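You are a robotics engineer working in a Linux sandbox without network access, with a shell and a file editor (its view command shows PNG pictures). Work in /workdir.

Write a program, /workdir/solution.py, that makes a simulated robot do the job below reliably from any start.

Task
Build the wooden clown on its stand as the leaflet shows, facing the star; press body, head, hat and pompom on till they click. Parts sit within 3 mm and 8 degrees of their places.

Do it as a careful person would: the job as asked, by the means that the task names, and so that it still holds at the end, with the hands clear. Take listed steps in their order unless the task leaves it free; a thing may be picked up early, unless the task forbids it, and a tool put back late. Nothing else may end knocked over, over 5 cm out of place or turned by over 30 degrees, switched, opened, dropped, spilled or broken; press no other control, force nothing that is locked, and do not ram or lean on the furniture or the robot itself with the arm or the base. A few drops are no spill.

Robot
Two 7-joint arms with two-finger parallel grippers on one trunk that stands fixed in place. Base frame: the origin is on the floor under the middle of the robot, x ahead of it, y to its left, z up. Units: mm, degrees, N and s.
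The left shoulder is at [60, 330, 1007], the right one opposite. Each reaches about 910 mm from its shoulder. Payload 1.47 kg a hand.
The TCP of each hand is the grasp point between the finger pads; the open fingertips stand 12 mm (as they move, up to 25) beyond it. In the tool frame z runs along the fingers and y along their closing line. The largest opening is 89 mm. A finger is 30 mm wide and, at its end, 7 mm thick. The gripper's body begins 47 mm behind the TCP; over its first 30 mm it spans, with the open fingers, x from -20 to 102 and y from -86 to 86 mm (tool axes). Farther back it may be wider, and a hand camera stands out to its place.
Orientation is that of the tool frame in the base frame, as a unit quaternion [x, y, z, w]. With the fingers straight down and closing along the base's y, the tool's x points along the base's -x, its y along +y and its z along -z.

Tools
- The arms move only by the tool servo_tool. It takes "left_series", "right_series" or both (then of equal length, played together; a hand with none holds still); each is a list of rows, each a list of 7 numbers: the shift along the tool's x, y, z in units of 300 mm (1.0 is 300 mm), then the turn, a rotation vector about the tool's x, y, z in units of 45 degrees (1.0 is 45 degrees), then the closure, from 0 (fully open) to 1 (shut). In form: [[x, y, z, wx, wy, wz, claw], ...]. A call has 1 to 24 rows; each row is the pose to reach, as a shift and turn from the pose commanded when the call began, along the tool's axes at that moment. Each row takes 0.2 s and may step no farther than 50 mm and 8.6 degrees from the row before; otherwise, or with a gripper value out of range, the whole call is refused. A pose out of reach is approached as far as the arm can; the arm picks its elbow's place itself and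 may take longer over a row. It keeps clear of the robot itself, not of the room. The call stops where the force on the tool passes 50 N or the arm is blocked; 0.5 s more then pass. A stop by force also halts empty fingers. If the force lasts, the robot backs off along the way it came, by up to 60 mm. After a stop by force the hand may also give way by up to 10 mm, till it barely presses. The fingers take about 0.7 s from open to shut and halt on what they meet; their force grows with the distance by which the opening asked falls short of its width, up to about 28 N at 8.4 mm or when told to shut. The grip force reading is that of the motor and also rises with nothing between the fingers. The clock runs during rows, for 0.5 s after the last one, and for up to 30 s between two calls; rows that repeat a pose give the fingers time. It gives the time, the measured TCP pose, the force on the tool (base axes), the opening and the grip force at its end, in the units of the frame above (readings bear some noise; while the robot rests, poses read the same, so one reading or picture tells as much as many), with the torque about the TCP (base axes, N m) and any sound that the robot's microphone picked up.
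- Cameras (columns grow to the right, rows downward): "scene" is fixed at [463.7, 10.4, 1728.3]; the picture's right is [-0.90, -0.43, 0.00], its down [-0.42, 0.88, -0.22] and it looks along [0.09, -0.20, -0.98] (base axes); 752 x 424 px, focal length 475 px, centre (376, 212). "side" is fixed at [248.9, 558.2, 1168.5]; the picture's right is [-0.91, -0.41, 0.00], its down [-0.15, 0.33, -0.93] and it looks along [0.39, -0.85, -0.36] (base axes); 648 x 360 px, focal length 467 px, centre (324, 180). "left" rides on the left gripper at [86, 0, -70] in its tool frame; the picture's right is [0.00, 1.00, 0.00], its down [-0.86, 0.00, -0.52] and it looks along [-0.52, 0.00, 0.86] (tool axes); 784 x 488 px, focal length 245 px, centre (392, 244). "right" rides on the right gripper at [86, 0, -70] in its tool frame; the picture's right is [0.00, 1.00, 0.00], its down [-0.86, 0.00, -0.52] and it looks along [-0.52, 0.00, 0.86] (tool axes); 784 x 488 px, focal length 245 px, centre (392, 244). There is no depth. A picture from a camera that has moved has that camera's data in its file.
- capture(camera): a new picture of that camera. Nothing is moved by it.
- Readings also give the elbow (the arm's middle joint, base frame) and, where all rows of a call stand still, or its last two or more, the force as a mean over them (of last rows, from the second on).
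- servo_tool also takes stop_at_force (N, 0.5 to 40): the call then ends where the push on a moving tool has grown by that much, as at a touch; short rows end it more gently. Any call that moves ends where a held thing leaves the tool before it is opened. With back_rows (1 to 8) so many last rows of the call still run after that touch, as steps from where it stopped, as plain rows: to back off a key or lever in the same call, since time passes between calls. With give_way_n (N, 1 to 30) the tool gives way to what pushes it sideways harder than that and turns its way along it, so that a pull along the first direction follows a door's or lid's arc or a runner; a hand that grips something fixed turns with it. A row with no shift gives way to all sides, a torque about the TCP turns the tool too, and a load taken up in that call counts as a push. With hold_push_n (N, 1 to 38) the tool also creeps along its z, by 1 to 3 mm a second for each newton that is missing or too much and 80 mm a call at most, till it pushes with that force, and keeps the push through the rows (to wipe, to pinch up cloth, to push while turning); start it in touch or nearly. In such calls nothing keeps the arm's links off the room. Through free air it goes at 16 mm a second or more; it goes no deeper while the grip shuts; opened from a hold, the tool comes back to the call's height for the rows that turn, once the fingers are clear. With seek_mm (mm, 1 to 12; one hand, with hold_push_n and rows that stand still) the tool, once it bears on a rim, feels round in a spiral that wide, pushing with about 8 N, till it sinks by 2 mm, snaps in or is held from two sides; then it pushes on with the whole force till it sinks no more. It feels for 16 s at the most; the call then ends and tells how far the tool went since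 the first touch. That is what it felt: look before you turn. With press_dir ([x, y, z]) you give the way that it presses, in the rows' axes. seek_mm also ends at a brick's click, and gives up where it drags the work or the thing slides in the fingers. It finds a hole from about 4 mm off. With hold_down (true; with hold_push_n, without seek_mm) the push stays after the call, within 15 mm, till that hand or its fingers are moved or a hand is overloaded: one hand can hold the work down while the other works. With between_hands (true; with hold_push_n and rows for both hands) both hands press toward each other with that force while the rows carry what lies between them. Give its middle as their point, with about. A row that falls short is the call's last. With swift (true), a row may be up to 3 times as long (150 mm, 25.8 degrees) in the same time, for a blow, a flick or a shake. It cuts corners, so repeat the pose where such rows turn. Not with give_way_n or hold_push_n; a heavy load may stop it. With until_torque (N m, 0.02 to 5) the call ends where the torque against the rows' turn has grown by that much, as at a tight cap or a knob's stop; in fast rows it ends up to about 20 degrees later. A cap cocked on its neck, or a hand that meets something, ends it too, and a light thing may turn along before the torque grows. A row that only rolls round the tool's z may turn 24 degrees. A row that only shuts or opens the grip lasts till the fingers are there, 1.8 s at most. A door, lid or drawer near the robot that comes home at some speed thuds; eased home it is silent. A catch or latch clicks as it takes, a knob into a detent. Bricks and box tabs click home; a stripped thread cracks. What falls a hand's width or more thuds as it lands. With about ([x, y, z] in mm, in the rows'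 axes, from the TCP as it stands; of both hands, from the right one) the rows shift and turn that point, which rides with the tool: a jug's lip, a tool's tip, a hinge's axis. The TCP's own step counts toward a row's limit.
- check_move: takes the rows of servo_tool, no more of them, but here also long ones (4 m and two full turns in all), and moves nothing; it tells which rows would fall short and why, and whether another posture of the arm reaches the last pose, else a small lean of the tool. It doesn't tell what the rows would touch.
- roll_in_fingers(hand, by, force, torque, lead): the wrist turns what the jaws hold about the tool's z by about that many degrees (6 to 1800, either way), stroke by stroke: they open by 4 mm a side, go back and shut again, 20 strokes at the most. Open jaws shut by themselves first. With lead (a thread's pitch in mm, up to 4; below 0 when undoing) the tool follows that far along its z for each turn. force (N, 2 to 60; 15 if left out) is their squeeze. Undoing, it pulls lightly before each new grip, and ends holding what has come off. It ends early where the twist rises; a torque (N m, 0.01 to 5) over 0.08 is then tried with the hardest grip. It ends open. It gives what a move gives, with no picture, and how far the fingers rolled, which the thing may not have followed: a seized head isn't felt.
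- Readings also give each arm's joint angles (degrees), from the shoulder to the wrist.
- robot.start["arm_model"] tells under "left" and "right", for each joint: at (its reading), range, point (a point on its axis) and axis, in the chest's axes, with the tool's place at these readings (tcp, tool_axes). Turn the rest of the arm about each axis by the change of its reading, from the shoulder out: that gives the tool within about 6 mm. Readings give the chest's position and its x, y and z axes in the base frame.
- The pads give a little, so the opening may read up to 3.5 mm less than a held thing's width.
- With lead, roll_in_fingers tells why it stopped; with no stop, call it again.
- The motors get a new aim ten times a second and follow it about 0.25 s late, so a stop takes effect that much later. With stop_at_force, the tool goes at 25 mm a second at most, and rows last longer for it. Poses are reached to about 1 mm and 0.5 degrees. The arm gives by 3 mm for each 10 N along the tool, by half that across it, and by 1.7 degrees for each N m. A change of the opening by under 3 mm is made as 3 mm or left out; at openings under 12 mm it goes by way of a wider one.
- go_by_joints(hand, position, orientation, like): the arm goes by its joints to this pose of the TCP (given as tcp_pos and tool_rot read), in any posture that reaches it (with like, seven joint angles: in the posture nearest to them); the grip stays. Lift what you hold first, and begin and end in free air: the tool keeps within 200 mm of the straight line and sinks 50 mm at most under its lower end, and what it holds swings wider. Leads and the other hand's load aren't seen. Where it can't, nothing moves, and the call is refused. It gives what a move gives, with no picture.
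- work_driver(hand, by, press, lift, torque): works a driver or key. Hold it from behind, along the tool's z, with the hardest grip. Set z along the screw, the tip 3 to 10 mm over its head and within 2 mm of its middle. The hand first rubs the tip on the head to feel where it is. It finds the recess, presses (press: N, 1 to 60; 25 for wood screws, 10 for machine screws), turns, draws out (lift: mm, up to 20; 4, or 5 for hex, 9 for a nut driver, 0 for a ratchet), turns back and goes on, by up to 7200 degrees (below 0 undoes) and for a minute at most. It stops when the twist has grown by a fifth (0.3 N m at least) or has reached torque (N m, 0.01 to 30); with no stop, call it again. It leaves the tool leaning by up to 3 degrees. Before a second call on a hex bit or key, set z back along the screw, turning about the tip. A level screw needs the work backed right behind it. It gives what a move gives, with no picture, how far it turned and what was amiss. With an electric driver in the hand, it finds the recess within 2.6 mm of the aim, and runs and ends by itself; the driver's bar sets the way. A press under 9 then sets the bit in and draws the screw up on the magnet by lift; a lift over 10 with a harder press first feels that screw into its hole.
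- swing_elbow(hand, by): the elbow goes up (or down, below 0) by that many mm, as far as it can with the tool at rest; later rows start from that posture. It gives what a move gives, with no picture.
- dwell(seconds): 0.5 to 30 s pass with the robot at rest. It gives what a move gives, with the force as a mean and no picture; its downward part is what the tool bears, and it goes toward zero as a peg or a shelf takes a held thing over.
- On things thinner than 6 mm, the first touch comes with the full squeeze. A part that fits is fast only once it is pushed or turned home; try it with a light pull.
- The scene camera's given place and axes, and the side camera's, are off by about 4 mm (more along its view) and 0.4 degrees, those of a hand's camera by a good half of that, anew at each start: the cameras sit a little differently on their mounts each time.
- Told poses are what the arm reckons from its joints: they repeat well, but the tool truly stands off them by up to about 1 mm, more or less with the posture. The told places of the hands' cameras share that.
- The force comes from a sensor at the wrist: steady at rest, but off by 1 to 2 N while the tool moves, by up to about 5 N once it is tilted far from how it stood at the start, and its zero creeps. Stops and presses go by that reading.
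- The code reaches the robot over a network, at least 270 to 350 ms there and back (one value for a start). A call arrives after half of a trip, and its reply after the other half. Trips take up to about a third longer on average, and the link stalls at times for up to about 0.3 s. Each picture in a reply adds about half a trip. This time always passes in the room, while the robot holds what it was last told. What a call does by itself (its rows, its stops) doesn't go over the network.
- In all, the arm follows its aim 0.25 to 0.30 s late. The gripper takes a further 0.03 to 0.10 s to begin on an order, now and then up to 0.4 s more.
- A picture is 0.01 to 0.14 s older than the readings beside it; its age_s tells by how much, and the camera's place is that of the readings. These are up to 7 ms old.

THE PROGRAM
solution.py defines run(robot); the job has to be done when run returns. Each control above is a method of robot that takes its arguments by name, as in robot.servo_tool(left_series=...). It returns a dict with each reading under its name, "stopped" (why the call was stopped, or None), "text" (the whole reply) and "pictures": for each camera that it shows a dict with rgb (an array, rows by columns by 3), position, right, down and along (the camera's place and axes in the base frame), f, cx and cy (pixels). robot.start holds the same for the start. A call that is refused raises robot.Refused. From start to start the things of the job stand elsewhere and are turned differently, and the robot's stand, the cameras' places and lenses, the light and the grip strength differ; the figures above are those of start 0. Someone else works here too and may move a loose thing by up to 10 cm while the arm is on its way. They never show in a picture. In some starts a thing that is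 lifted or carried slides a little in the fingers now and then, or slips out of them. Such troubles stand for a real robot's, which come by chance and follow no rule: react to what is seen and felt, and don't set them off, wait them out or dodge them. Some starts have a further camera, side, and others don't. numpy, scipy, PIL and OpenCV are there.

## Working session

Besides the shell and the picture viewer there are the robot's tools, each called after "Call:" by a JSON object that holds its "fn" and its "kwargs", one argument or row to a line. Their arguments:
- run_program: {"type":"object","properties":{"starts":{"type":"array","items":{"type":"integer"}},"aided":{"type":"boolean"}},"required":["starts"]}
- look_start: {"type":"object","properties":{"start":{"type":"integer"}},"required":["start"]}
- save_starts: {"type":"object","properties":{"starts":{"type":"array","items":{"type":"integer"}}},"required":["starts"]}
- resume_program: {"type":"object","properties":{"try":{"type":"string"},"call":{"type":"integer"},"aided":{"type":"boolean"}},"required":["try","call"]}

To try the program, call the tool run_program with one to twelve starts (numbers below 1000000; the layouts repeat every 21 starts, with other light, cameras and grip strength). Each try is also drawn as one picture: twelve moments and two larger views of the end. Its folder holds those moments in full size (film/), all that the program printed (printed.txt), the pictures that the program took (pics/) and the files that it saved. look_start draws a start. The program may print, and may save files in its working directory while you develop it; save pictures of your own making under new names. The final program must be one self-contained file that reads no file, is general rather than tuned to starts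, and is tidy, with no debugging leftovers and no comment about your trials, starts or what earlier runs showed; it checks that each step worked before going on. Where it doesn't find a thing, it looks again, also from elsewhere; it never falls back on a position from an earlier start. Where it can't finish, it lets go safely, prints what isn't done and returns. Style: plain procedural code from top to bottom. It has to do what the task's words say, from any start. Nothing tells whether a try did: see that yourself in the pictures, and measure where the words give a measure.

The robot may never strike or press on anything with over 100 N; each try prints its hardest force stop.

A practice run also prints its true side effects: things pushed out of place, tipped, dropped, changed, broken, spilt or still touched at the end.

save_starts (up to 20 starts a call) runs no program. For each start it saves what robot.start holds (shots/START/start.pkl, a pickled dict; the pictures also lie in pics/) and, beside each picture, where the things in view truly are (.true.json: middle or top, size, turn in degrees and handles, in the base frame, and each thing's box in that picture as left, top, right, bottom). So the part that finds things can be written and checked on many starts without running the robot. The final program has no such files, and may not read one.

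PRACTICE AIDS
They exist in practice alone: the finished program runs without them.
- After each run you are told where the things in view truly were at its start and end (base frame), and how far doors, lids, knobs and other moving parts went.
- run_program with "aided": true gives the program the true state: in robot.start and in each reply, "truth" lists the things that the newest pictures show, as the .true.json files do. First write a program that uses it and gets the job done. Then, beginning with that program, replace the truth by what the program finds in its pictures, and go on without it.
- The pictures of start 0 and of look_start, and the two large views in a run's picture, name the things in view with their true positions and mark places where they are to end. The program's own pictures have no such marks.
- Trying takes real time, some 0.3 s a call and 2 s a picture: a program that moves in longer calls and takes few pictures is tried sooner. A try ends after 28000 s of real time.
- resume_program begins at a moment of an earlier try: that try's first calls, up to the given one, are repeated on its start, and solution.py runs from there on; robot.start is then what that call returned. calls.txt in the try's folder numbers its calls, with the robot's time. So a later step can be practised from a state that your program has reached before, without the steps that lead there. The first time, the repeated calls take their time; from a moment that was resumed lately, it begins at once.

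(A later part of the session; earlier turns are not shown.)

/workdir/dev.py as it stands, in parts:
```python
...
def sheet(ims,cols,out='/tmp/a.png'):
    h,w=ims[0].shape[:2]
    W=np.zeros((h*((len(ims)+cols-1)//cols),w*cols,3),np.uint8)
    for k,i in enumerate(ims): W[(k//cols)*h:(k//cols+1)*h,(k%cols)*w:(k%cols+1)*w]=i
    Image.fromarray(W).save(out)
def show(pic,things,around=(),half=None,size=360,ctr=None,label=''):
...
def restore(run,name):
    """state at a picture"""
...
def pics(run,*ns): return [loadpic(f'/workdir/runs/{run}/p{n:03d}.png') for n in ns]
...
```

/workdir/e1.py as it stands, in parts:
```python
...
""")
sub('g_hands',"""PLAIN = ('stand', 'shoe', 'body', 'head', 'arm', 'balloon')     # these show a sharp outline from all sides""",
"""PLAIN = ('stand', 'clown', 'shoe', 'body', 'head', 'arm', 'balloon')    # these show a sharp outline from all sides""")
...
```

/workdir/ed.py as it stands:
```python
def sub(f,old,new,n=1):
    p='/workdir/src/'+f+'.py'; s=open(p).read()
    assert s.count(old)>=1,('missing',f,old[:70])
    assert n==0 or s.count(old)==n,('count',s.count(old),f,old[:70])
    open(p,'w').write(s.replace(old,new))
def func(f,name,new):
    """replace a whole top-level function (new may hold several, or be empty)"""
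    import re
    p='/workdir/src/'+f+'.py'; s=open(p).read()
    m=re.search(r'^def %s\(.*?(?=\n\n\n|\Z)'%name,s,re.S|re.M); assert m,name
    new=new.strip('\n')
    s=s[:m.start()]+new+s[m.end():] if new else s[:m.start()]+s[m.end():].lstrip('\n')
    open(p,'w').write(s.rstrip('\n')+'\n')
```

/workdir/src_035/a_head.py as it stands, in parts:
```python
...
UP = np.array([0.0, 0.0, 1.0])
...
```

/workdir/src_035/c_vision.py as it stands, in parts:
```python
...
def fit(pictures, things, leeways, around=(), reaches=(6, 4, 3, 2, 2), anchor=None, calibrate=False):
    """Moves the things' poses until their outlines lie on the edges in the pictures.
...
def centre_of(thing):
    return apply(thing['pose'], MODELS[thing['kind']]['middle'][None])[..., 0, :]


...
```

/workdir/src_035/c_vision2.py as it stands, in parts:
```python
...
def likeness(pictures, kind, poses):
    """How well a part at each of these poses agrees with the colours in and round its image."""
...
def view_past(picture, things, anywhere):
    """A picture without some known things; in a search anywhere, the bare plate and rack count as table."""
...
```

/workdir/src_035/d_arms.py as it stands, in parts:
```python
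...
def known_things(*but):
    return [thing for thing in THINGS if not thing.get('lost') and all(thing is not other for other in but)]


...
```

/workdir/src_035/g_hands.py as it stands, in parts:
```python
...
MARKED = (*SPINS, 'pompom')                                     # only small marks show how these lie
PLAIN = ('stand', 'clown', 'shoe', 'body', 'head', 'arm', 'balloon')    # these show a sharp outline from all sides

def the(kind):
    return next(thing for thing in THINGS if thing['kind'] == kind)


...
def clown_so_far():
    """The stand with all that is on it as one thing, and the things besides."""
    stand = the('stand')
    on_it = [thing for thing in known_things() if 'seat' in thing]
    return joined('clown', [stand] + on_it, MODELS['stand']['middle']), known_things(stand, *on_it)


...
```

```bash
cd /workdir; cat src/c_vision2.py; cat src/a_log.py
```

```text
# ---------------------------------------------------------------- finding things

SEARCH_ORDER = ('rack', 'stand', 'balloon', 'body', 'head', 'ruff', 'hair', 'hat', 'shoe', 'shoe', 'arm', 'arm',
                'bead', 'bead', 'frill', 'frill', 'pompom')
SURE = dict(rack=1.3, stand=1.1, balloon=1.4, body=1.35, head=1.3, ruff=1.35, hair=1.45, hat=1.1, shoe=1.45, arm=1.35,
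            bead=1.1, frill=1.15, pompom=1.35, clown=1.1)       # scores from which a find is beyond doubt
LYING = ('body', 'head', 'arm')
SLABS = ('stand', 'clown', 'rack')       # the clown is the stand with all that is on it
MAIN_COLOURS = dict(rack=[WOOD], stand=[DARK], balloon=[GREEN], body=[BLUE], head=[WHITE], ruff=[WHITE], hair=[RED],
                    hat=[BLUE, YELLOW, WOOD], shoe=[RED], arm=[YELLOW], bead=[BLUE, YELLOW, WOOD], frill=[WHITE],
                    pompom=[WHITE, DARK], clown=[DARK])


def likeness(pictures, kind, poses):
    """How well a part at each of these poses agrees with the colours in and round its image."""
    model = MODELS[kind]
    points = apply(poses, model['probes']).astype(np.float32)
    normals = (model['normals'] @ np.swapaxes(poses[:, :3, :3], 1, 2)).astype(np.float32)
    main = MODELS['colours'][:, MAIN_COLOURS[kind]].sum(1)
    inner, inner_count, outer, outer_count = 0, 0.05, 0, 0.05
    for picture in pictures:
        facing = (unit(picture['pose'][:3, 3] - points) * normals).sum(-1)
        index, seen = index_at(picture, points)
        weight = seen * np.maximum(facing, 0) * model['weights']
        agreement = MODELS['colours'][index, model['colours']]
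        if len(MAIN_COLOURS[kind]) > 1:
            agreement = 0.4 * agreement + 0.6 * main[index]
        inner = inner + (weight * (agreement - 0.7 * MODELS['colours'][index, TABLE])).sum(1)
        inner_count = inner_count + weight.sum(1)
        index, seen = index_at(picture, points + (3 + 4 * (kind in SLABS)) * normals)
        weight = seen * (np.abs(facing) < 0.3) * model['weights']
        outer = outer + (weight * (main[index] - 0.5 * MODELS['colours'][index, TABLE])).sum(1)
        outer_count = outer_count + weight.sum(1)
    middles = apply(poses, model['middle'][None])[:, 0]
    on_table = (middles[:, 0] > ROOM['front'] - 10) & (edge_gap(middles) > 3)
    return np.where(on_table, inner / inner_count - 0.5 * outer / outer_count, -1)


def ground(points):
    """The height at which things rest below some points: on the table, the stand's plate or the rack."""
    height = np.full(points.shape[:-1], ROOM['top'])
    for thing in known_things():
        if thing['kind'] in SLABS:
            size = MODELS[thing['kind']]['pieces'][0]['corners'].max(0)
            local = (points - thing['pose'][:3, 3]) @ thing['pose'][:3, :2]
            height[(np.abs(local) < size[:2] - 1.5).all(-1)] = ROOM['top'] + size[2]
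    return height


def set_on_table(kind, rotations, middles, lifts=0.0, anywhere=False):
    """Poses with these rotations, the part's middle over these spots and its lowest point on the table or ground."""
    model = MODELS[kind]
    poses = frame(middles - rotations @ model['middle'], rotations)
    hull = apply(poses, model['hull'])
    poses[..., 2, 3] += lifts + ((ground(hull) if anywhere else ROOM['top']) - hull[..., 2]).max(-1)
    return poses


def view_past(picture, things, anywhere):
    """A picture without some known things; in a search anywhere, the bare plate and rack count as table."""
    bodies, index = list(picture['hands']), picture['index']
    for thing in things:
        pieces = MODELS[thing['kind']]['pieces']
        if anywhere and thing['kind'] in SLABS:
            bare = MODELS['colours'][index, pieces[0]['colours'][0]] > 0.4
            bare &= ~uncovered(picture, [(pieces[:1], thing['pose'])])
            index, pieces = np.where(bare, colour_index(np.full(3, 128)), index), pieces[1:]
        bodies.append((pieces, thing['pose']))
    return dict(picture, index=index, clear=uncovered(picture, bodies))


def over_table(picture, points):
    """Whether a picture shows some points against the table, not against the floor, the wall or the leaflets."""
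    eye = picture['pose'][:3, 3]
    behind = eye + (points - eye) * ((eye[2] - ROOM['top']) / np.maximum(eye[2] - points[..., 2:], 1))
    return (behind[..., 0] > ROOM['front'] + 12) & (edge_gap(behind) > 4.2)


def likely_spots(pictures, kind, height, near, reach, anywhere):
    """Places over the table where the pictures agree on a part's main colours, or on the trim of a ring on edge."""
    front = ROOM['front'] + (8 if anywhere else 20)
    spots = np.mgrid[front:880:4, ROOM['wall']:280:4, height:height + 1].reshape(3, -1).T
    spots = spots[(length(spots[:, :2] - near[:2]) < reach) & (edge_gap(spots) > 6)]
    spots[:, 2] += (ground(spots) - ROOM['top']) * anywhere
    sought = [TRIM] if anywhere and kind in PLEATED else MAIN_COLOURS[kind]
    votes, views = np.zeros(len(spots)), 0.7
    for picture in pictures:
        index, seen = index_at(picture, spots)
        colours = MODELS['colours'][index]
        if anywhere:
            seen &= over_table(picture, spots) | (colours[:, [WHITE, DARK, WOOD]].sum(1) < 0.5)
        votes, views = votes + seen * colours[:, sought].sum(1), views + seen
    votes, found = votes / views, []
    while len(votes) and votes.max() > 0.2 and len(found) < 40:
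        around = length(spots - spots[votes.argmax()])
        close = around < MODELS[kind]['radius']
        found.append(np.average(spots[close], 0, votes[close] ** 3))
        votes[(length(spots - found[-1]) < 0.8 * MODELS[kind]['radius']) | (around < 6)] = 0
    return found


def scatter(kind, spot, rests, count):
    """Rotations and middles of a part resting anyhow near a spot."""
    return (turn('Z', RNG.uniform(0, 360, count)) @ rests[RNG.integers(len(rests), size=count)],
            spot + RNG.normal(0, 0.15 * MODELS[kind]['radius'], (count, 3)))


def anneal(pictures, kind, spot, rests, anywhere):
    """The pose near a spot that best agrees with the pictures: one of rest, unless the part may be leaning."""
    model, leaning = MODELS[kind], anywhere or kind in ('arm', 'balloon')
    count = 150 if len(rests) > 1 else 80
    rotations, middles = scatter(kind, spot, rests, count)
    lifts = np.full(count, 2.0 * (kind == 'balloon'))
    for scale in np.geomspace(1, 0.1, 12 if len(rests) > 1 else 8):
        poses = set_on_table(kind, rotations, middles, lifts, anywhere)
        scores = likeness(pictures, kind, poses)
        best = np.argsort(-scores)[np.arange(count) % max(2, int(count * 0.2 * scale))]
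        fresh = np.arange(count) >= 2
        free = (RNG.random(count) < 0.4) * fresh * leaning
        swings = RNG.normal(0, 20 * scale, (count, 3)) * np.c_[free, free, fresh]
        swings[:, 2] += 180 * fresh * (RNG.random(count) < 0.1)
        rotations = from_vector(swings * [1, 1, 0]) @ turn('Z', swings[:, 2]) @ rotations[best]
        middles = middles[best] + RNG.normal(0, (2 + 0.12 * model['radius']) * scale, (count, 3)) * fresh[:, None]
        lifts = np.maximum(0, lifts[best] + RNG.normal(0, 4 * scale, count) * free)
    return poses[scores.argmax()], scores.max()


def clearance(thing):
    """How high a thing's lowest point is over the ground."""
    hull = apply(thing['pose'], MODELS[thing['kind']]['hull'])
    return (hull[:, 2] - (ROOM['top'] if thing['kind'] in SLABS else ground(hull))).min()


def leeway_at_rest(thing):
    """A thing that stands flat on the ground is kept so; any other may lie anyhow."""
    standing = abs(thing['pose'][2, 2]) > 0.9999 and abs(clearance(thing)) < 1.5
    return (np.eye(3), (5, 5, 0.2), (0.05, 0.05, 15)) if standing else (np.eye(3), (5, 5, 2), (10, 10, 15))


def spin_to_marks(pictures, thing, around):
    """Turns a part about its axis if its marks agree far better with the pictures then; tells if so.

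    The thing gets 'marked', how clearly the marks were seen where they belong.
    """
    model, (colour, axis, step, least) = MODELS[thing['kind']], SPINS[thing['kind']]
    angles = (np.arange(0.0, 360, step) + 180) % 360 - 180
    poses = thing['pose'] @ axis @ frame(rotation=turn('Z', angles)) @ invert(axis)
    points, facings = apply(poses, model['marks']), model['facings'] @ np.swapaxes(poses[:, :3, :3], 1, 2)
    plain = [piece for piece in model['pieces'] if colour not in piece['colours']]
    votes = np.zeros(len(angles))
    for picture in pictures:
        eye = picture['pose'][:3, 3]
        index, seen = index_at(picture, points)
        weights = seen * np.maximum(0, (unit(eye - points) * facings).sum(-1))
        shown = np.nonzero(weights)
        if len(shown[0]):
            bodies = bodies_in(picture, around) + [(plain, thing['pose'])]
            depth, met = first_hits(eye, unit(points[shown] - eye), bodies)
            alike = np.array([piece is not None and colour in piece['colours'] for piece in met])
            weights[shown] *= (depth > length(points[shown] - eye) - 1.5) & ~alike
            closeness = min(1, 160 / length(centre_of(thing) - eye))
            votes += 5 * closeness * (weights * (MODELS['colours'][index, colour] - least)).mean(1)
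    best = (votes - np.abs(angles) / 1000).argmax()
    best = best * (votes[best] > votes[0] + 0.25)
    if best: log('  spin', thing['kind'], 'by %.0f votes %.2f against %.2f' % (angles[best], votes[best], votes[0]))  # DEV
    DEV['votes'] = votes  # DEV
    thing.update(pose=poses[best], marked=votes[best])
    return best > 0


def turn_to_tufts(pictures, thing, around, margin):
    """Turns the pompom about its middle if its tufts, bald cap and hole agree better with the pictures; tells if so."""
    axis, count = thing['pose'][:3, 2], 700
    middle = thing['pose'][:3, 3] + 7.5 * axis
    heights = np.linspace(-1, 1, count)
    ways = np.r_[[axis], turn('ZY', 137.5 * np.arange(count), np.degrees(np.arccos(heights)))[:, :, 2]]
    tufted = np.interp(ways @ ways.T, (-0.85, -0.72, -0.45, -0.1), (0, -1, -1, 1))
    votes = np.zeros(len(ways))
    for picture in pictures:
        eye, points = picture['pose'][:3, 3], middle + 8.2 * ways
        scale = picture['f'] / project(picture, middle)[1]
        facing = (unit(eye - points) * ways).sum(1)
        seen = index_at(picture, points)[1] & (facing > 0.15)
        seen &= first_hits(eye, unit(points - eye), bodies_in(picture, around))[0] > length(points - eye)
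        if (seen & (facing > 0.4)).sum() < 25:
            continue
        grey = np.log(picture['rgb'].mean(2) + 10)
        blurs = [cv2.GaussianBlur(grey, (0, 0), size * scale) for size in (0.5, 1.0, 2.6)]
        speckle = cv2.GaussianBlur(np.abs(grey - blurs[0]), (0, 0), 0.6 * scale)
        column, row = np.where(seen[:, None], project(picture, points)[0], 0).astype(int).T
        weights = seen * np.clip(facing - 0.35, 0, 0.4)
        speckle = np.log(speckle[row, column] + 1e-3)
        speckle = np.clip(speckle - np.percentile(speckle[weights > 0], 75) + 0.55, -0.5, 0.5)
        closeness = min(1, scale / 2) ** 2
        votes += closeness * tufted @ (weights * speckle) / 15
        column, row = np.where(seen[:, None], project(picture, middle + 7.2 * ways)[0], 0).astype(int).T
        pitted = seen * np.minimum(facing, 0.6) * np.clip(((blurs[2] - blurs[1])[row, column] - 0.12) * 8, -1.2, 2)
        votes += closeness * pitted[(ways @ ways.T).argmin(1)]
    best = votes.argmax() * (votes.max() > 2 * max(votes[0], 0) + margin)
    if best: log('  tufts by %.0f votes %.2f against %.2f' % (angle_between(axis, ways[best]), votes[best], votes[0]))  # DEV
    DEV['votes'] = votes, ways  # DEV
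    thing['pose'] = frame(middle, swing_between(axis, ways[best])) @ shifted(thing['pose'], -middle)
    return best > 0


def refine(pictures, thing, around, reaches=(6, 4, 3, 2, 2), anchor=None, leeway=None):
    """Fits a single thing to the pictures and scores it."""
    fit(pictures, [thing], [leeway or leeway_at_rest(thing)], around, reaches, anchor)
    if thing['kind'] in SPINS and not thing.get('steady') and spin_to_marks(pictures, thing, around):
        fit(pictures, [thing], [leeway or leeway_at_rest(thing)], around, reaches, anchor)
    thing['score'] = likeness(pictures, thing['kind'], thing['pose'][None])[0] + thing['support']
    return thing


def best_spin(pictures, thing, around, rests):
    """Tries turns about a thing's middle that mainly move its small features, and keeps the best fit."""
    kind, angles = thing['kind'], np.arange(0, 360, 8.0)
    for _ in range(2 if len(rests) > 1 else int(kind in (*SLABS, 'shoe'))):
        axes = thing['pose'][:3, :3]
        spins = [turn('Z', [180]) @ axes]
        if len(rests) > 1:
            spins += [axes @ turn(axis, angles) @ turn('Y', flip) for axis in 'XZ' for flip in (0, 180)]
            spins += [scatter(kind, 0, rests, 500)[0]]
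        spins = np.concatenate(spins)
        spins = spins[angle_between(spins[:, :, 1], axes[:, 1]) > 15]
        poses = frame(centre_of(thing) - spins @ MODELS[kind]['middle'], spins)
        rival = refine(pictures, dict(kind=kind, pose=poses[likeness(pictures, kind, poses).argmax()]), around)
        if rival['score'] < thing['score']:
            break
        thing = rival
    return thing


def settle(pictures, thing, around):
    """Lays a find flat on the ground if it nearly lies so.  A shoe's outline tells which way up it is."""
    kind, axes = thing['kind'], thing['pose'][:3, :3]
    if abs(axes[2, 2]) < 0.94 or kind in ('arm', 'balloon'):
        return thing
    flats = []
    for over in (0, 180)[:1 + (kind == 'shoe')]:
        turned = axes @ turn('Y', over)
        up = np.sign(turned[2, 2]) * UP
        turned = swing_between(turned[:, 2], up) @ turned
        flat = dict(kind=kind, pose=set_on_table(kind, turned, centre_of(thing), anywhere=True))
        flats.append(refine(pictures, flat, around))
    flat = max(flats, key=lambda flat: flat['support'] + 0.015 * flat['pose'][2, 2])
    log('  settle', kind, 'tilt %.0f support %.2f score %.2f ->' % (angle_between(axes[:, 2], UP), thing['support'], thing['score']), ['%.0f %.2f %.2f' % (f['pose'][2, 2], f['support'], f['score']) for f in flats])  # DEV
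    return flat if flat['support'] > thing['support'] - 0.07 and flat['score'] > thing['score'] - 0.25 else thing


def overlap(thing, around):
    """The share of a thing that lies inside other things."""
    points = points_of([thing], 4)
    gaps = [distance_to(MODELS[other['kind']]['core'], apply(invert(other['pose']), points)) for other in around]
    return (np.min(gaps, 0, initial=0) < -1).mean()


def look_for(pictures, kind, around, near=np.zeros(3), reach=np.inf, anywhere=False, seeds=5):
    """The best find of a part among things already known, or None.  A part that may be anywhere may lie anyhow."""
    model = MODELS[kind]
    views = [view_past(picture, around, anywhere) for picture in pictures]
    rests = model['rests'] if anywhere or kind in LYING else np.eye(3)[None]
    main = model['probes'][np.isin(model['colours'], MAIN_COLOURS[kind])]
    height = np.percentile(apply(set_on_table(kind, rests, np.zeros(3)), main)[..., 2], 60)
    spots, finds = [], []
    for spot in likely_spots(views, kind, height, near, reach, anywhere):
        close = sorted((view for view in views if within(view, project(view, spot)[0], 15)),
                       key=lambda view: project(view, spot)[1])[:7]
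        if close:
            poses = set_on_table(kind, *scatter(kind, spot, rests, 30), anywhere=anywhere)
            spots.append((likeness(close, kind, poses).max(), spot, close))
    spots.sort(key=lambda spot: -spot[0])
    candidates = [(*anneal(close, kind, spot, rests, anywhere), close) for _, spot, close in (spots * seeds)[:seeds]]
    candidates.sort(key=lambda candidate: -candidate[1])
    for rank, (pose, score, close) in enumerate(candidates):
        sure = any(find['score'] > SURE[kind] for find in finds)
        if score < 0.15 or sure and (rank > 3 or score < candidates[0][1] - 0.3):
            break
        thing = refine(close, dict(kind=kind, pose=pose), around)
        if thing['support'] > 0.3:
            thing = best_spin(close, thing, around, rests)
            thing = settle(close, thing, around) if anywhere else thing
        finds.append(dict(thing, score=thing['score'] - 3 * max(0, overlap(thing, around) - 0.1)))
    for thing in finds: log('  candidate', kind, centre_of(thing), 'tilt %.0f score %.2f support %.2f' % (angle_between(thing['pose'][:3, 2], UP), thing['score'], thing['support']))  # DEV
    return max(finds, key=lambda thing: thing['score'], default=None)
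import json, time, pickle  # DEV
from PIL import Image  # DEV
np.set_printoptions(precision=1, suppress=True, linewidth=220)  # DEV
DEV = dict(count=0, tag='', t0=time.time())  # DEV
def log(*words): print('[%.0f|%.0f]' % (LINK.get('time', 0), time.process_time()), *words, flush=True, file=DEV.get('out') or DEV.setdefault('out', open('log.txt', 'w')))  # DEV
def remarks(reply): return ' | '.join(l for l in reply['text'].split('\n') if not l.startswith(('left_', 'right_', 'chest', 'time', 'truth')))[:400]  # DEV
def keep(picture, shot):  # DEV
    DEV['count'] += 1  # DEV
    picture['name'] = name = 'p%03d' % DEV['count']  # DEV
    DEV['truth'] = shot.get('truth')  # DEV
    Image.fromarray(picture['raw']).save(name + '.png', compress_level=1)  # DEV
    state = dict(hand=picture['hand'], told=picture['told'], pose=picture['pose'], f=picture['f'], centre=picture['centre'], truth=shot.get('truth'), tag=DEV['tag'], time=LINK['time'],  # DEV
                 arms={h: {k: ARMS[h].get(k) for k in ('pose', 'opening', 'joints', 'mount', 'table', 'grip')} for h in HANDS},  # DEV
                 things=[{k: v for k, v in t.items() if k in ('kind', 'pose', 'seat', 'lost', 'fallen', 'inspected', 'clicked', 'score', 'fault', 'misses')} for t in THINGS], room={k: v for k, v in ROOM.items() if k != 'clutter'}, loads={h: next((i for i, t in enumerate(THINGS) if t is ARMS[h]['load']), None) for h in HANDS})  # DEV
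    pickle.dump(state, open(name + '.pkl', 'wb'))  # DEV
    log('picture', name, picture['hand'], DEV['tag'])  # DEV
KIND = {'doll stand': 'stand', 'clown shoe': 'shoe', 'ankle frill': 'frill', 'striped leg bead': 'bead', 'clown body': 'body', 'clown arm': 'arm', 'neck ruff': 'ruff', 'clown head': 'head', 'yarn hair ring': 'hair', 'clown hat': 'hat', 'pompom': 'pompom', 'wooden balloon': 'balloon'}  # DEV
def true_of(thing):  # DEV
    here = apply(thing['pose'], MODELS[thing['kind']]['box'][None])[0]  # DEV
    return min([t for t in DEV.get('truth') or [] if KIND.get(t['name']) == thing['kind']], key=lambda t: length(here - t['centre']), default=None), here  # DEV
def truth_error(thing):  # DEV
    t, here = true_of(thing)  # DEV
    if t is None: return ''  # DEV
    return '<err %s tilt %.0f/%.0f yaw %.0f>' % (here - t['centre'], angle_between(thing['pose'][:3, 2], UP), t['tilt'], 0 if thing['kind'] in ROUND else (heading(thing['pose'][:3, 0]) - t['yaw'] + 180) % 360 - 180)  # DEV
def true_seat(thing):  # DEV
    t, s = true_of(thing)[0], true_of(the('stand'))[0]  # DEV
    if t is None or s is None: return ''  # DEV
    return '%s size %s tilt %s yaw %.0f' % ((np.array(t['centre']) - np.r_[s['centre'][:2], 740]) @ turn('Z', s['yaw']), t['size'], t['tilt'], (t['yaw'] - s['yaw'] + 180) % 360 - 180)  # DEV
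```

```bash
cd /workdir; cat t_pres.py; grep -h "still there? stand" runs/035*/log.txt | awk '{print $6, $8}' | sort -n | head -40 | tr '\n' ';'
```

```text
from dev import *
DEV['out']=open('/dev/null','w')
rng=np.random.default_rng(1); R=[]
for run in sys.argv[1:]:
    run=os.path.basename(run)
    L=open(f'runs/{run}/log.txt').read().split('\n'); last=None
    for l in L:
        w=l.split()
        if len(w)>2 and w[1]=='picture': last=w[2]
        if 'still there? stand' not in l: continue
        restore(run,last); p=pics(run,int(last[1:]))[0]
        if float(w[5])<0.2 and int(w[7])>100: continue
        stand=the('stand'); t0=time.time()
        loose=[t for t in known_things(stand) if 'seat' not in t]
        clown=joined('clown',[stand]+placed_things(),MODELS['stand']['middle'])
        row=[len(placed_things()),float(w[5]),int(w[7])]
        for k in range(3):
            c=dict(clown)
            if k:
                a=rng.uniform(0,360); d=rng.uniform(12,30) if k==1 else rng.uniform(30,100)
                c['pose']=shifted(c['pose'],d*turn('Z',a)[:,0])
            f=dict(c)
            fit([p],[c],[(np.eye(3),(4,4,.2),(.05,.05,6))],loose,anchor=p['hand'])
            row+=[c['support'],c['shown'],length(centre_of(c)-centre_of(f))]
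        R.append(row); print(run,last,p['state']['tag'],np.array(row),'%.1f'%(time.time()-t0),flush=True)
0.33 8;0.35 10;0.35 8;0.37 224;0.37 225;0.39 241;0.41 13;0.43 14;0.57 118;0.58 17;0.58 313;0.60 119;0.60 12;0.60 946;0.61 1246;0.61 334;0.61 410;0.61 458;0.62 14;0.64 1838;0.64 414;0.65 1246;0.65 2484;0.66 2822;0.67 268;0.67 412;0.68 397;0.68 418;0.68 55;0.68 650;0.69 135;0.69 15;0.69 386;0.69 765;0.70 1301;0.70 172;0.70 215;0.70 810;0.71 183;0.71 245;
```

```bash
cd /workdir; cat > t1.py <<'E'
from dev import *
restore('035_start139','p100'); p=pics('035_start139',100)[0]
stand=the('stand')
c,around=clown_so_far()
leeway=(np.eye(3),(4,4,.2),(.05,.05,6))
s=dict(stand); fit([p],[s],[leeway],known_things(stand),anchor=p['hand']); print('plate',s['support'],s['shown'])
fit([p],[c],[leeway],around,anchor=p['hand']); print('clown',c['support'],c['shown'])
print('likeness',likeness([view_past(p,around,False)],'clown',c['pose'][None]))
sheet([show(p,[c],around,half=60,size=700,ctr=centre_of(stand)+20*UP)],1)
E
./py t1.py
```

```text
plate 0.45615663528442385 5
clown 0.39203563162950966 241
likeness [-0.05]
```

View /tmp/a.png

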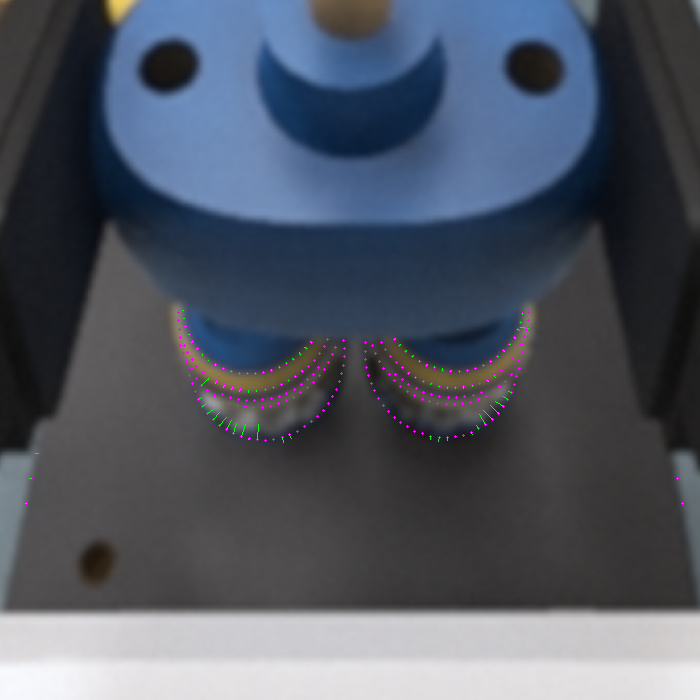

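```bash
cd /workdir; cat >> t_pres.py <<'E'
R=np.array(R); np.save('/tmp/pres_%d.npy'%os.getpid(),R)
E
rm -f /tmp/pres_*.npy; (timeout 550 ./py t_pres.py runs/035_start13[3-8] > /tmp/p1.txt &  timeout 550 ./py t_pres.py runs/035_start139 runs/035_start14[0-4] > /tmp/p2.txt; wait); cat > t1.py <<'E'
import numpy as np,glob
R=np.concatenate([np.load(f) for f in glob.glob('/tmp/pres_*.npy')]); print(len(R))
for th in (0.3,0.33,0.36,0.39,0.42):
    print(th,[round(float((((R[:,3+3*k]<th)&(R[:,4+3*k]>=25))|(R[:,5+3*k]>8)).mean()),3) for k in range(3)])
print('few shown',[(R[:,4+3*k]<25).mean().round(3) for k in range(3)])
E
./py t1.py
```

```text
212
0.3 [0.0, 0.934, 0.953]
0.33 [0.0, 0.943, 0.953]
0.36 [0.0, 0.948, 0.958]
0.39 [0.009, 0.948, 0.958]
0.42 [0.014, 0.948, 0.958]
few shown [np.float64(0.057), np.float64(0.038), np.float64(0.042)]
```

```bash
cd /workdir; cat > e.py <<'E'
from ed import *
sub('g_hands',"PLAIN = ('stand', 'clown', 'shoe', 'body', 'head', 'arm', 'balloon')    # these","PLAIN = ('stand', 'shoe', 'body', 'head', 'arm', 'balloon')     # these")
E
./py e.py; ./lg 035_start137 2 1300 1600 | grep -v -E "\] (hop|route|glide)|spin head" | cut -c1-200 | head -120
```

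```text
[1309|244] HEARD thud, thud
[1312|245] picture p174 right head pick
[1312|245] still there? head support 0.04 of 122 moved [ 0.9 -0.4 0. ] [ 0.1 0. -1.5] 
[1312|245] SETBACK the head is not where it was
[1320|245] watch right no. 0 cost 3.8 range 136 slope 25 azimuth -50
[1320|245] picture p175 right head pick
[1327|246] watch right no. 0 cost 4.8 range 105 slope 49 azimuth 62
[1327|246] picture p176 right head pick
[1333|246] watch right no. 0 cost 6.4 range 105 slope 23 azimuth -164
[1333|246] picture p177 right head pick
[1333|247] still there? stand support 0.88 of 152 moved [-0.2 -0.6 -0. ] [-0. 0. -0.1] 
[1333|249] candidate head [ 761.1 -467.2 763.9] tilt 108 score 0.99 support 0.61
[1333|249] candidate head [ 761.4 -477.2 761.6] tilt 124 score 0.83 support 0.46
[1333|249] candidate head [ 759.5 -470.5 763.5] tilt 55 score 0.63 support 0.30
[1333|249] candidate head [ 761.1 -467.2 763.9] tilt 108 score 1.00 support 0.61
[1333|249] candidate head [ 878.2 -475.4 762.1] tilt 121 score 0.32 support 0.07
[1333|249] candidate head [ 665.7 -480.2 763.6] tilt 52 score 0.19 support 0.04
[1333|249] candidate head [ 832.8 -260.2 764. ] tilt 122 score 0.33 support 0.23
[1333|249] candidate head [ 832.6 -138.6 762.2] tilt 113 score 0.33 support 0.24
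[1333|249] candidate head [ 834.1 -259.1 760.7] tilt 117 score -0.76 support 0.24
[1333|249] candidate head [ 832.3 -166.9 760.9] tilt 124 score 0.28 support 0.15
[1333|252] candidate head [ 761.2 -467. 764.2] tilt 107 score 0.99 support 0.59
[1333|252] candidate head [ 761.5 -467.4 764.4] tilt 107 score 0.98 support 0.57
[1333|252] candidate head [ 761.2 -467. 764.1] tilt 107 score 0.97 support 0.59
[1333|252] candidate head [ 761.5 -467.3 764.5] tilt 107 score 0.97 support 0.57
[1333|252] candidate head [ 761.8 -466.5 765.9] tilt 106 score 0.90 support 0.54
[1333|252] candidate head [ 761.3 -466.8 764.5] tilt 107 score 0.97 support 0.58
[1333|252] candidate head [ 761.3 -467. 764.2] tilt 107 score 0.97 support 0.58
[1343|253] watch right no. 0 cost 8.9 range 134 slope 25 azimuth -97
[1343|253] picture p178 right head pick
[1350|253] watch right no. 0 cost 13.4 range 145 slope 21 azimuth -32
[1350|253] picture p179 right head pick
[1358|254] watch right no. 0 cost 13.8 range 216 slope 73 azimuth -26
[1358|254] picture p180 right head pick
[1358|256] candidate head [ 763.4 -468.4 763.8] tilt 64 score 0.54 support 0.20
[1358|256] candidate head [ 762.5 -473.9 761.1] tilt 129 score 0.60 support 0.33
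[1358|256] candidate head [ 762.6 -473.9 761.1] tilt 129 score 0.62 support 0.31
[1358|256] candidate head [ 762.7 -473.9 761. ] tilt 129 score 0.60 support 0.31
[1358|256] candidate head [ 760. -474.3 765.7] tilt 123 score 0.50 support 0.22
[1358|256] inspected head score 0.62 
[1358|257] candidate head [ 888. -479.7 763.9] tilt 50 score 0.29 support 0.05
[1358|257] candidate head [ 739.6 -483.4 764.1] tilt 47 score -1.30 support 0.05
[1358|257] candidate head [ 782.3 -483.6 762.8] tilt 123 score -1.17 support 0.09
[1358|257] candidate head [ 799.4 -472.2 762.7] tilt 113 score 0.27 support 0.12
[1358|257] candidate head [ 833.2 -167.6 760.6] tilt 121 score -0.82 support 0.18
[1358|257] candidate head [ 833.8 -142.5 763.3] tilt 113 score 0.29 support 0.16
[1358|257] candidate head [ 670.6 -482.3 763.9] tilt 50 score -0.97 support 0.03
[1371|259] picture p181 right head pick
[1376|259] picture p182 right head pick
[1380|259] picture p183 right head pick
[1384|259] picture p184 right head pick
[1390|259] picture p185 right head pick
[1397|259] picture p186 right head pick
[1406|260] picture p187 left head pick
[1411|260] picture p188 left head pick
[1415|260] picture p189 left head pick
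[1420|260] picture p190 left head pick
[1424|260] picture p191 left head pick
[1428|260] picture p192 left head pick
[1432|263] still there? stand support 0.75 of 4928 moved [ 0.1 0.2 -0.1] [ 0. 0. -0.] 
[1432|268] candidate head [ 480.6 -477.8 764. ] tilt 50 score 0.42 support 0.11
[1432|268] candidate head [ 486.3 -381.5 764.8] tilt 68 score 0.52 support 0.15
[1432|268] candidate head [ 756.9 -457.3 762.6] tilt 116 score 1.04 support 0.66
[1432|268] candidate head [ 756.8 -457.3 762.6] tilt 116 score 1.06 support 0.66
[1432|268] candidate head [ 774.2 -480.6 760.7] tilt 138 score 0.38 support 0.19
[1432|268] candidate head [852.5 273.3 764.2] tilt 127 score 0.40 support 0.20
[1432|268] candidate head [751.4 268.7 764.8] tilt 114 score 0.35 support 0.20
[1432|268] candidate head [ 583.9 -477.8 761.6] tilt 121 score 0.19 support 0.07
[1432|268] candidate head [ 628.3 -479. 762.1] tilt 122 score 0.20 support 0.07
[1432|268] candidate head [846.9 -27.6 767.9] tilt 52 score -0.83 support 0.17
[1432|275] candidate head [ 756.5 -458.5 764. ] tilt 29 score 0.83 support 0.47
[1432|275] candidate head [852.2 271.3 777.7] tilt 34 score 0.66 support 0.29
[1432|275] candidate head [750.6 268.6 767.1] tilt 107 score 0.37 support 0.18
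[1432|275] candidate head [ 488.1 -314.4 766.2] tilt 53 score 0.34 support 0.11
[1432|275] candidate head [481.3 77.4 765.1] tilt 53 score 0.28 support 0.10
[1432|275] candidate head [747.8 244.5 766.5] tilt 107 score 0.35 support 0.18
[1432|275] candidate head [ 490.8 -111. 776.2] tilt 67 score 0.33 support 0.13
[1432|275] candidate head [482.1 -41.5 762.4] tilt 10 score 0.28 support 0.08
[1432|275] candidate head [484.3 -25.7 764.6] tilt 26 score 0.28 support 0.07
[1432|275] candidate head [567.8 268.3 763.9] tilt 135 score 0.28 support 0.17
[1453|275] watch right no. 0 cost 6.4 range 136 slope 14 azimuth -76
[1453|275] picture p193 right head pick
[1457|275] watch right no. 0 cost 10.3 range 164 slope 25 azimuth -15
[1457|276] picture p194 right head pick
[1463|276] watch right no. 0 cost 11.5 range 144 slope 21 azimuth -150
[1463|276] picture p195 right head pick
[1463|279] candidate head [ 757.3 -462.3 762.2] tilt 117 score 0.90 support 0.45
[1463|279] candidate head [ 756.2 -455.2 762. ] tilt 116 score 0.87 support 0.45
[1463|279] candidate head [ 757.3 -462.3 762. ] tilt 117 score 0.90 support 0.47
[1463|279] candidate head [ 756.9 -461. 762.3] tilt 117 score 0.88 support 0.44
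[1463|279] candidate head [ 755.2 -456.4 763.4] tilt 45 score 0.61 support 0.26
[1463|279] inspected head score 0.90 
[1463|284] candidate head [ 486.6 -478. 764.2] tilt 50 score 0.39 support 0.08
[1463|284] candidate head [ 487.4 -373.9 764.4] tilt 54 score 0.52 support 0.19
[1463|284] candidate head [ 767.8 -478.6 761.1] tilt 115 score 0.19 support 0.21
[1463|284] candidate head [ 759.8 -473.7 760.3] tilt 47 score 0.04 support 0.25
[1463|284] candidate head [854. 274.7 768.5] tilt 114 score -0.78 support 0.22
[1463|284] candidate head [753. 258.2 760.8] tilt 83 score 0.33 support 0.13
[1463|284] candidate head [742.8 232.6 759.7] tilt 106 score 0.30 support 0.15
[1463|284] candidate head [838.4 84.2 768.6] tilt 47 score 0.28 support 0.11
[1463|284] candidate head [ 604.7 -480.3 763.1] tilt 81 score 0.18 support 0.06
[1463|290] candidate head [851.9 267.1 778.9] tilt 160 score 0.54 support 0.28
[1463|290] candidate head [745.8 259.4 760.4] tilt 82 score 0.35 support 0.17
[1463|290] candidate head [493.9 109.5 765.6] tilt 101 score 0.24 support 0.11
[1463|290] candidate head [ 483.7 -146.9 764. ] tilt 103 score 0.37 support 0.13
[1463|290] candidate head [ 484.6 -317. 765.9] tilt 31 score 0.33 support 0.10
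[1463|290] candidate head [749.1 246.3 763.2] tilt 126 score 0.29 support 0.17
[1463|290] candidate head [484.6 77.5 767.9] tilt 76 score 0.28 support 0.09
[1463|290] candidate head [479.2 -30.8 761.3] tilt 13 score -0.92 support 0.08
[1463|290] candidate head [482.3 -53.4 764.6] tilt 26 score 0.23 support 0.07
[1463|290] candidate head [565.5 267.6 764.6] tilt 117 score 0.28 support 0.17
[1463|290] SETBACK the head is nowhere to be seen
[1484|290] watch right no. 0 cost 3.5 range 105 slope 30 azimuth -62
[1484|290] picture p196 right head pick
[1491|291] watch right no. 0 cost 4.2 range 105 slope 45 azimuth 62
[1491|291] picture p197 right head pick
[1497|291] watch right no. 0 cost 5.9 range 105 slope 30 azimuth 176
[1497|291] picture p198 right head pick
[1497|291] still there? stand support 0.81 of 395 moved [ 0. -0.2 -0. ] [-0. 0. 0.1] 
[1497|293] candidate head [ 756.3 -456.6 762. ] tilt 117 score 1.23 support 0.86
```

```bash
cd /workdir; ./lg 035_start134 1 | grep -v -E "route|spin " | awk '/frill has slid/{f=1} f{print; n++} n>105{exit}' | cut -c1-190
```

```text
[369|89] SETBACK the frill has slid in the fingers
[369|90] plan frill right total 0.5 first 0.0 grips 193 1
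[369|90] == frill mount right tilt 31 width 25.8
[378|90] still there? stand support 0.88 of 146 moved [ 0.3 -0.3 0. ] [-0. 0. 0.3] 
[394|93] hold frill 3 support 0.47 of 165 score 0.68 shift [-0.1 0.4 0.3] turn [-0.1 -0.3 -0.1] 
[394|93] fitted frill 0.49/167 stand 0.93/529 
[394|93] line up: shift [ 0. -1. -8.5] swing 1.0
[398|93] hold frill 2 support 0.63 of 120 score 0.87 shift [ 0.1 0. -0.2] turn [ 0.1 -0.1 0. ] 
[398|93] fitted frill 0.63/119 stand 0.95/299 
[398|93] line up: shift [ 0.5 -0.6 0.2] swing 0.4
[403|93] entered at tap 0
[406|93] hold frill 2 support 0.56 of 78 score 0.88 shift [ 7.8 -2.9 -2.5] turn [19.1 48.9 0.8] LOOSE SLID 
[406|94] fitted frill 0.53/66 stand 0.82/278 
[410|94] SETBACK the frill missed its peg
[410|94] plan frill right total 2.7 first 0.0 grips 193 1
[410|94] == frill mount right tilt 33 width 25.8
[429|95] still there? stand support 0.83 of 359 moved [-1.1 1.2 -0.1] [ 0. -0. 0.4] 
[443|97] hold frill 3 support 0.28 of 205 score 0.22 shift [2.8 0.1 1. ] turn [-0.3 -0.8 -0.4] 
[446|97] fitted frill 0.22/220 stand 0.89/697 
[446|97] line up: shift [-2.3 -2.5 -9.3] swing 0.9
[448|97] hold frill 2 support 0.28 of 124 score 0.37 shift [ 4.7 -0.5 -0.5] turn [-0.9 -0.6 0. ] SLID 
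[451|97] fitted frill 0.21/123 stand 0.84/479 
[451|97] line up: shift [ 0.7 0.5 -0.2] swing 0.4
[456|97] entered at tap 0
[457|98] hold frill 2 support 0.24 of 108 score 0.37 shift [ 3.8 -1.3 -0.3] turn [-0.9 -0.1 0.3] 
[460|98] fitted frill 0.16/112 stand 0.77/441 
[462|98] hold frill 2 support 0.24 of 107 score 0.35 shift [ 3.8 -1.3 -0.1] turn [-0.6 0.1 0.3] 
[465|98] fitted frill 0.16/111 stand 0.78/443 
[467|99] hold frill 2 support 0.51 of 123 score 0.74 shift [-12.7 2.3 0.2] turn [-1.7 17.7 -3.9] LOOSE SLID 
[467|99] fitted frill 0.43/123 stand 0.73/487 
[470|99] SETBACK the frill missed its peg
[489|101] fitted shoe 0.95/369 stand 0.93/677 
[489|102] fitted shoe 0.96/338 stand 0.94/675 
[489|128] plan frill right total 10.8 first 0.0 grips 193 93
[489|128] == frill pass left tilt 60 width 25.8
[489|130] meeting [ 643.9 -100.8 815.7] cost 4.6 133
[489|130] meeting [ 661.3 -114.2 804.9] cost 3.9 242
[489|131] meeting [ 658.5 -140.6 827.6] cost 3.5 215
[539|132] hold frill 2 support 0.32 of 129 score 0.20 shift [ 0.1 -0.1 -1.4] turn [-0.5 0. 0.4] 
[545|132] gripped frill opening 0.0 of 25.8
[549|132] SETBACK the left hand got no hold of the frill
[549|159] plan frill right total 10.8 first 0.0 grips 193 97
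[549|159] == frill pass left tilt 60 width 25.8
[549|161] meeting [682.1 -95.8 824.1] cost 5.2 123
[549|162] meeting [673.3 -99. 819.4] cost 4.6 237
[549|163] meeting [ 677.1 -138.2 822. ] cost 3.6 154
[597|163] hold frill 2 support 0.34 of 135 score 0.06 shift [-1.4 0.1 -0.6] turn [-0.2 -0.2 0. ] 
[605|163] gripped frill opening 0.0 of 25.8
[608|163] SETBACK the left hand got no hold of the frill
[608|191] plan frill right total 10.3 first 0.0 grips 193 95
[608|191] == frill pass left tilt 60 width 25.8
[608|193] meeting [ 672.9 -125.2 865.6] cost 5.6 111
[608|194] meeting [ 697.1 -131.1 850.6] cost 4.6 246
[608|195] meeting [ 673.4 -167.8 827.2] cost 3.7 247
[656|195] hold frill 2 support 0.38 of 119 score 0.33 shift [0.5 0.1 1.2] turn [ 0.2 0.1 -0.1] 
[663|196] gripped frill opening 0.0 of 25.8
[666|196] SETBACK the left hand got no hold of the frill
[707|198] still there? stand support 0.92 of 300 moved [ 1.4 0. -0. ] [-0. -0. -0.4] 
[707|200] found again frill [ 674.5 -143.1 744. ] score 1.53 
[707|203] plan frill left total 2.1 first 1.3 grips 192 20
[707|203] == frill pick left tilt 60 width 25.8
[724|203] still there? frill support 0.78 of 75 moved [-0.7 -0.5 -0. ] [-0. 0. -0.1] 
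[734|203] gripped frill opening 25.7 of 25.8
[736|203] hold frill 1 support 0.83 of 83 score 1.12 shift [0.5 0.1 0.1] turn [-0. -0.3 0. ] 
[736|203] == frill mount left tilt 60 width 25.8
[753|208] still there? stand support 0.89 of 102 moved [-1.2 0.1 0. ] [-0. -0. 0.6] 
[769|209] hold frill 3 support 0.72 of 188 score 0.81 shift [ 0.3 -0.1 0.5] turn [-0.1 0.6 -0.1] 
[769|210] fitted frill 0.73/189 stand 0.94/450 
[769|210] line up: shift [-1.1 0.8 -9. ] swing 1.2
[772|210] hold frill 2 support 0.82 of 154 score 1.18 shift [-0.1 0. 0.1] turn [-0.1 0.5 -0.2] 
[772|210] fitted frill 0.82/154 stand 0.92/244 
[772|210] line up: shift [ 0.4 -0.2 0.4] swing 1.3
[777|210] entered at tap 0
[780|210] hold frill 2 support 0.72 of 103 score 0.87 shift [-0.1 0.2 -0.3] turn [ 0.4 -1.8 0.5] 
[780|210] fitted frill 0.75/101 stand 0.93/318 
[784|210] fitted frill 0.79/113 stand 0.95/328 
[807|212] inspected frill score 1.45 
[807|214] plan frill right total 2.1 first 1.2 grips 192 20
[807|214] == frill pick right tilt 60 width 25.8
[818|214] still there? frill support 0.71 of 72 moved [-0.7 0.6 -0. ] [0. 0. 0.8] 
[824|214] gripped frill opening 25.7 of 25.8
[826|214] hold frill 1 support 0.92 of 79 score 1.28 shift [-0.8 -0. 3.3] turn [ 0.1 5.6 -0.3] LOOSE 
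[826|214] == frill mount right tilt 60 width 25.8
[840|215] still there? stand support 0.77 of 119 moved [ 2.9 -0.7 -0. ] [0. 0. 0.9] 
[855|217] hold frill 3 support 0.71 of 194 score 0.86 shift [ 0.8 -0. -0.8] turn [-0.1 -0.9 -0.2] 
[855|217] fitted frill 0.72/186 stand 0.93/510 
[855|217] line up: shift [ 3.4 -1. -12.6] swing 1.9
[858|218] hold frill 2 support 0.60 of 115 score 0.81 shift [-0.9 0.1 0.9] turn [0. 1.2 0.1] 
[858|218] fitted frill 0.59/115 stand 0.90/297 
[858|218] line up: shift [-0.3 0.3 1.4] swing 1.5
[863|218] entered at tap 0
[866|218] hold frill 2 support 0.70 of 75 score 0.83 shift [-0.3 0.1 -0.2] turn [-0.2 -0.6 -0.1] 
[866|218] fitted frill 0.71/81 stand 0.86/285 
[871|219] fitted frill 0.86/142 stand 0.93/370 
[871|224] plan bead right total 1.2 first 0.9 grips 192 22
[871|224] == bead pick right tilt 15 width 25.6
[891|224] still there? bead support 0.55 of 151 moved [ 0.5 0. -0. ] [-0. 0. 1.2] 
[898|224] gripped bead opening 25.7 of 25.6
[900|224] hold bead 1 support 0.65 of 227 score 1.32 shift [-0.5 0. 0.4] turn [-0.1 -0.2 -0. ] 
[900|224] == bead mount right tilt 15 width 25.6
[905|226] still there? stand support 0.88 of 300 moved [0.1 0.6 0. ] [-0. 0. -0.] 
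[917|227] hold bead 3 support 0.76 of 449 score 1.31 shift [-0.5 0. 0.3] turn [-0.4 -0.1 -0.1] 
[917|227] fitted bead 0.75/450 stand 0.96/560 
[917|227] line up: shift [ 0. 0.3 -10.3] swing 0.6
[920|228] hold bead 2 support 0.66 of 245 score 1.20 shift [-0.3 0. 0.4] turn [ 0. -0.2 0. ] 
[920|228] fitted bead 0.65/243 stand 0.95/360 
```

```bash
cd /workdir; grep -E "\] hold " runs/0{24,29,30,32,33,34,35}_*/log.txt | awk '{k=$3; n=$4; s=$6; sh=$8; th=(k=="shoe"||k=="body"||k=="head"||k=="arm"||k=="balloon")?0.42:0.3; if (n>1 && (s<th+0.05 || $10<0.4) && sh>=25) print $1,k,n,s,sh,$10}' | sed 's#runs/##; s#/log.txt:# #' | column -c 200
```

```text
bash: column: command not found
```

```bash
cd /workdir; grep -E "\] hold " runs/0{24,29,30,32,33,34,35}_*/log.txt | awk '{k=$3; n=$4; s=$6; sh=$8; th=(k=="shoe"||k=="body"||k=="head"||k=="arm"||k=="balloon")?0.42:0.3; if (n>1 && (s<th+0.05 || $10<0.4) && sh>=25) print $1,k,n,s,sh,$10}' | sed 's#runs/##; s#/log.txt:# #' | paste - - - ; grep -E "\] hold " runs/0{24,29,30,32,33,34,35}_*/log.txt | wc -l
```

```text
024_start100 [544|96] frill 2 0.35 75 0.38	024_start101 [588|157] frill 2 0.45 143 0.38	024_start102 [361|84] frill 3 0.53 195 0.34
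024_start102 [365|85] frill 2 0.53 123 0.31	024_start102 [368|85] frill 2 0.50 124 0.24	024_start103 [474|101] frill 3 0.37 164 0.30
024_start103 [545|109] frill 3 0.55 131 0.39	024_start104 [508|104] frill 2 0.50 126 0.36	024_start105 [350|86] frill 3 0.48 174 0.35
024_start105 [421|96] frill 3 0.59 155 0.38	024_start105 [424|96] frill 2 0.53 102 0.35	024_start106 [312|67] frill 2 0.44 95 0.30
024_start106 [316|68] frill 2 0.52 92 0.31	024_start107 [376|84] frill 2 0.56 99 0.25	024_start108 [334|72] frill 3 0.54 168 0.26
024_start108 [338|72] frill 2 0.50 110 0.22	024_start108 [416|80] frill 2 0.62 103 0.36	024_start109 [371|78] frill 3 0.49 149 0.29
024_start109 [375|78] frill 2 0.55 124 0.38	029_start110 [398|73] frill 2 0.52 101 0.29	029_start114 [867|144] arm 2 0.45 212 0.75
029_start117 [360|79] frill 3 0.46 155 0.33	029_start117 [364|80] frill 2 0.49 103 0.39	029_start117 [441|86] frill 2 0.45 95 0.20
029_start117 [1051|184] arm 2 0.42 131 0.77	029_start117 [1088|188] arm 2 0.38 161 0.74	029_start117 [1098|189] arm 2 0.37 161 0.71
029_start117 [1157|198] arm 2 0.42 158 0.79	029_start117 [1167|198] arm 2 0.43 155 0.84	029_start119 [347|75] frill 3 0.48 177 0.37
029_start119 [351|75] frill 2 0.44 111 0.24	029_start119 [360|76] frill 2 0.30 80 0.36	029_start120 [398|72] frill 3 0.43 144 0.31
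029_start120 [402|72] frill 2 0.46 96 0.38	030_start123 [493|98] frill 2 0.44 128 0.36	030_start126 [400|74] frill 2 0.49 105 0.26
030_start128 [397|80] frill 2 0.53 126 0.36	032_start1 [361|57] frill 2 0.49 128 0.34	032_start1 [369|57] frill 2 0.33 97 0.44
032_start1 [422|62] frill 2 0.46 103 0.38	032_start19 [711|101] frill 3 0.44 154 0.35	032_start4 [414|66] frill 3 0.51 153 0.25
032_start4 [418|67] frill 2 0.49 111 0.31	032_start8 [397|85] frill 3 0.45 183 0.30	032_start8 [401|85] frill 2 0.46 108 0.33
032_start8 [410|86] frill 2 0.26 73 0.30	034_start13 [622|118] frill 3 0.43 163 0.27	034_start2 [460|75] frill 2 0.49 95 0.31
034_start2 [469|75] frill 2 0.30 50 0.32	034_start2 [1449|254] arm 2 0.41 111 0.60	034_start20 [484|84] frill 3 0.50 194 0.35
035_start134 [443|97] frill 3 0.28 205 0.22	035_start134 [448|97] frill 2 0.28 124 0.37	035_start134 [457|98] frill 2 0.24 108 0.37
035_start134 [462|98] frill 2 0.24 107 0.35	035_start134 [539|132] frill 2 0.32 129 0.20	035_start134 [597|163] frill 2 0.34 135 0.06
035_start134 [656|195] frill 2 0.38 119 0.33	035_start137 [489|118] frill 2 0.51 112 0.35	035_start140 [541|87] frill 3 0.43 149 0.35
3800
```

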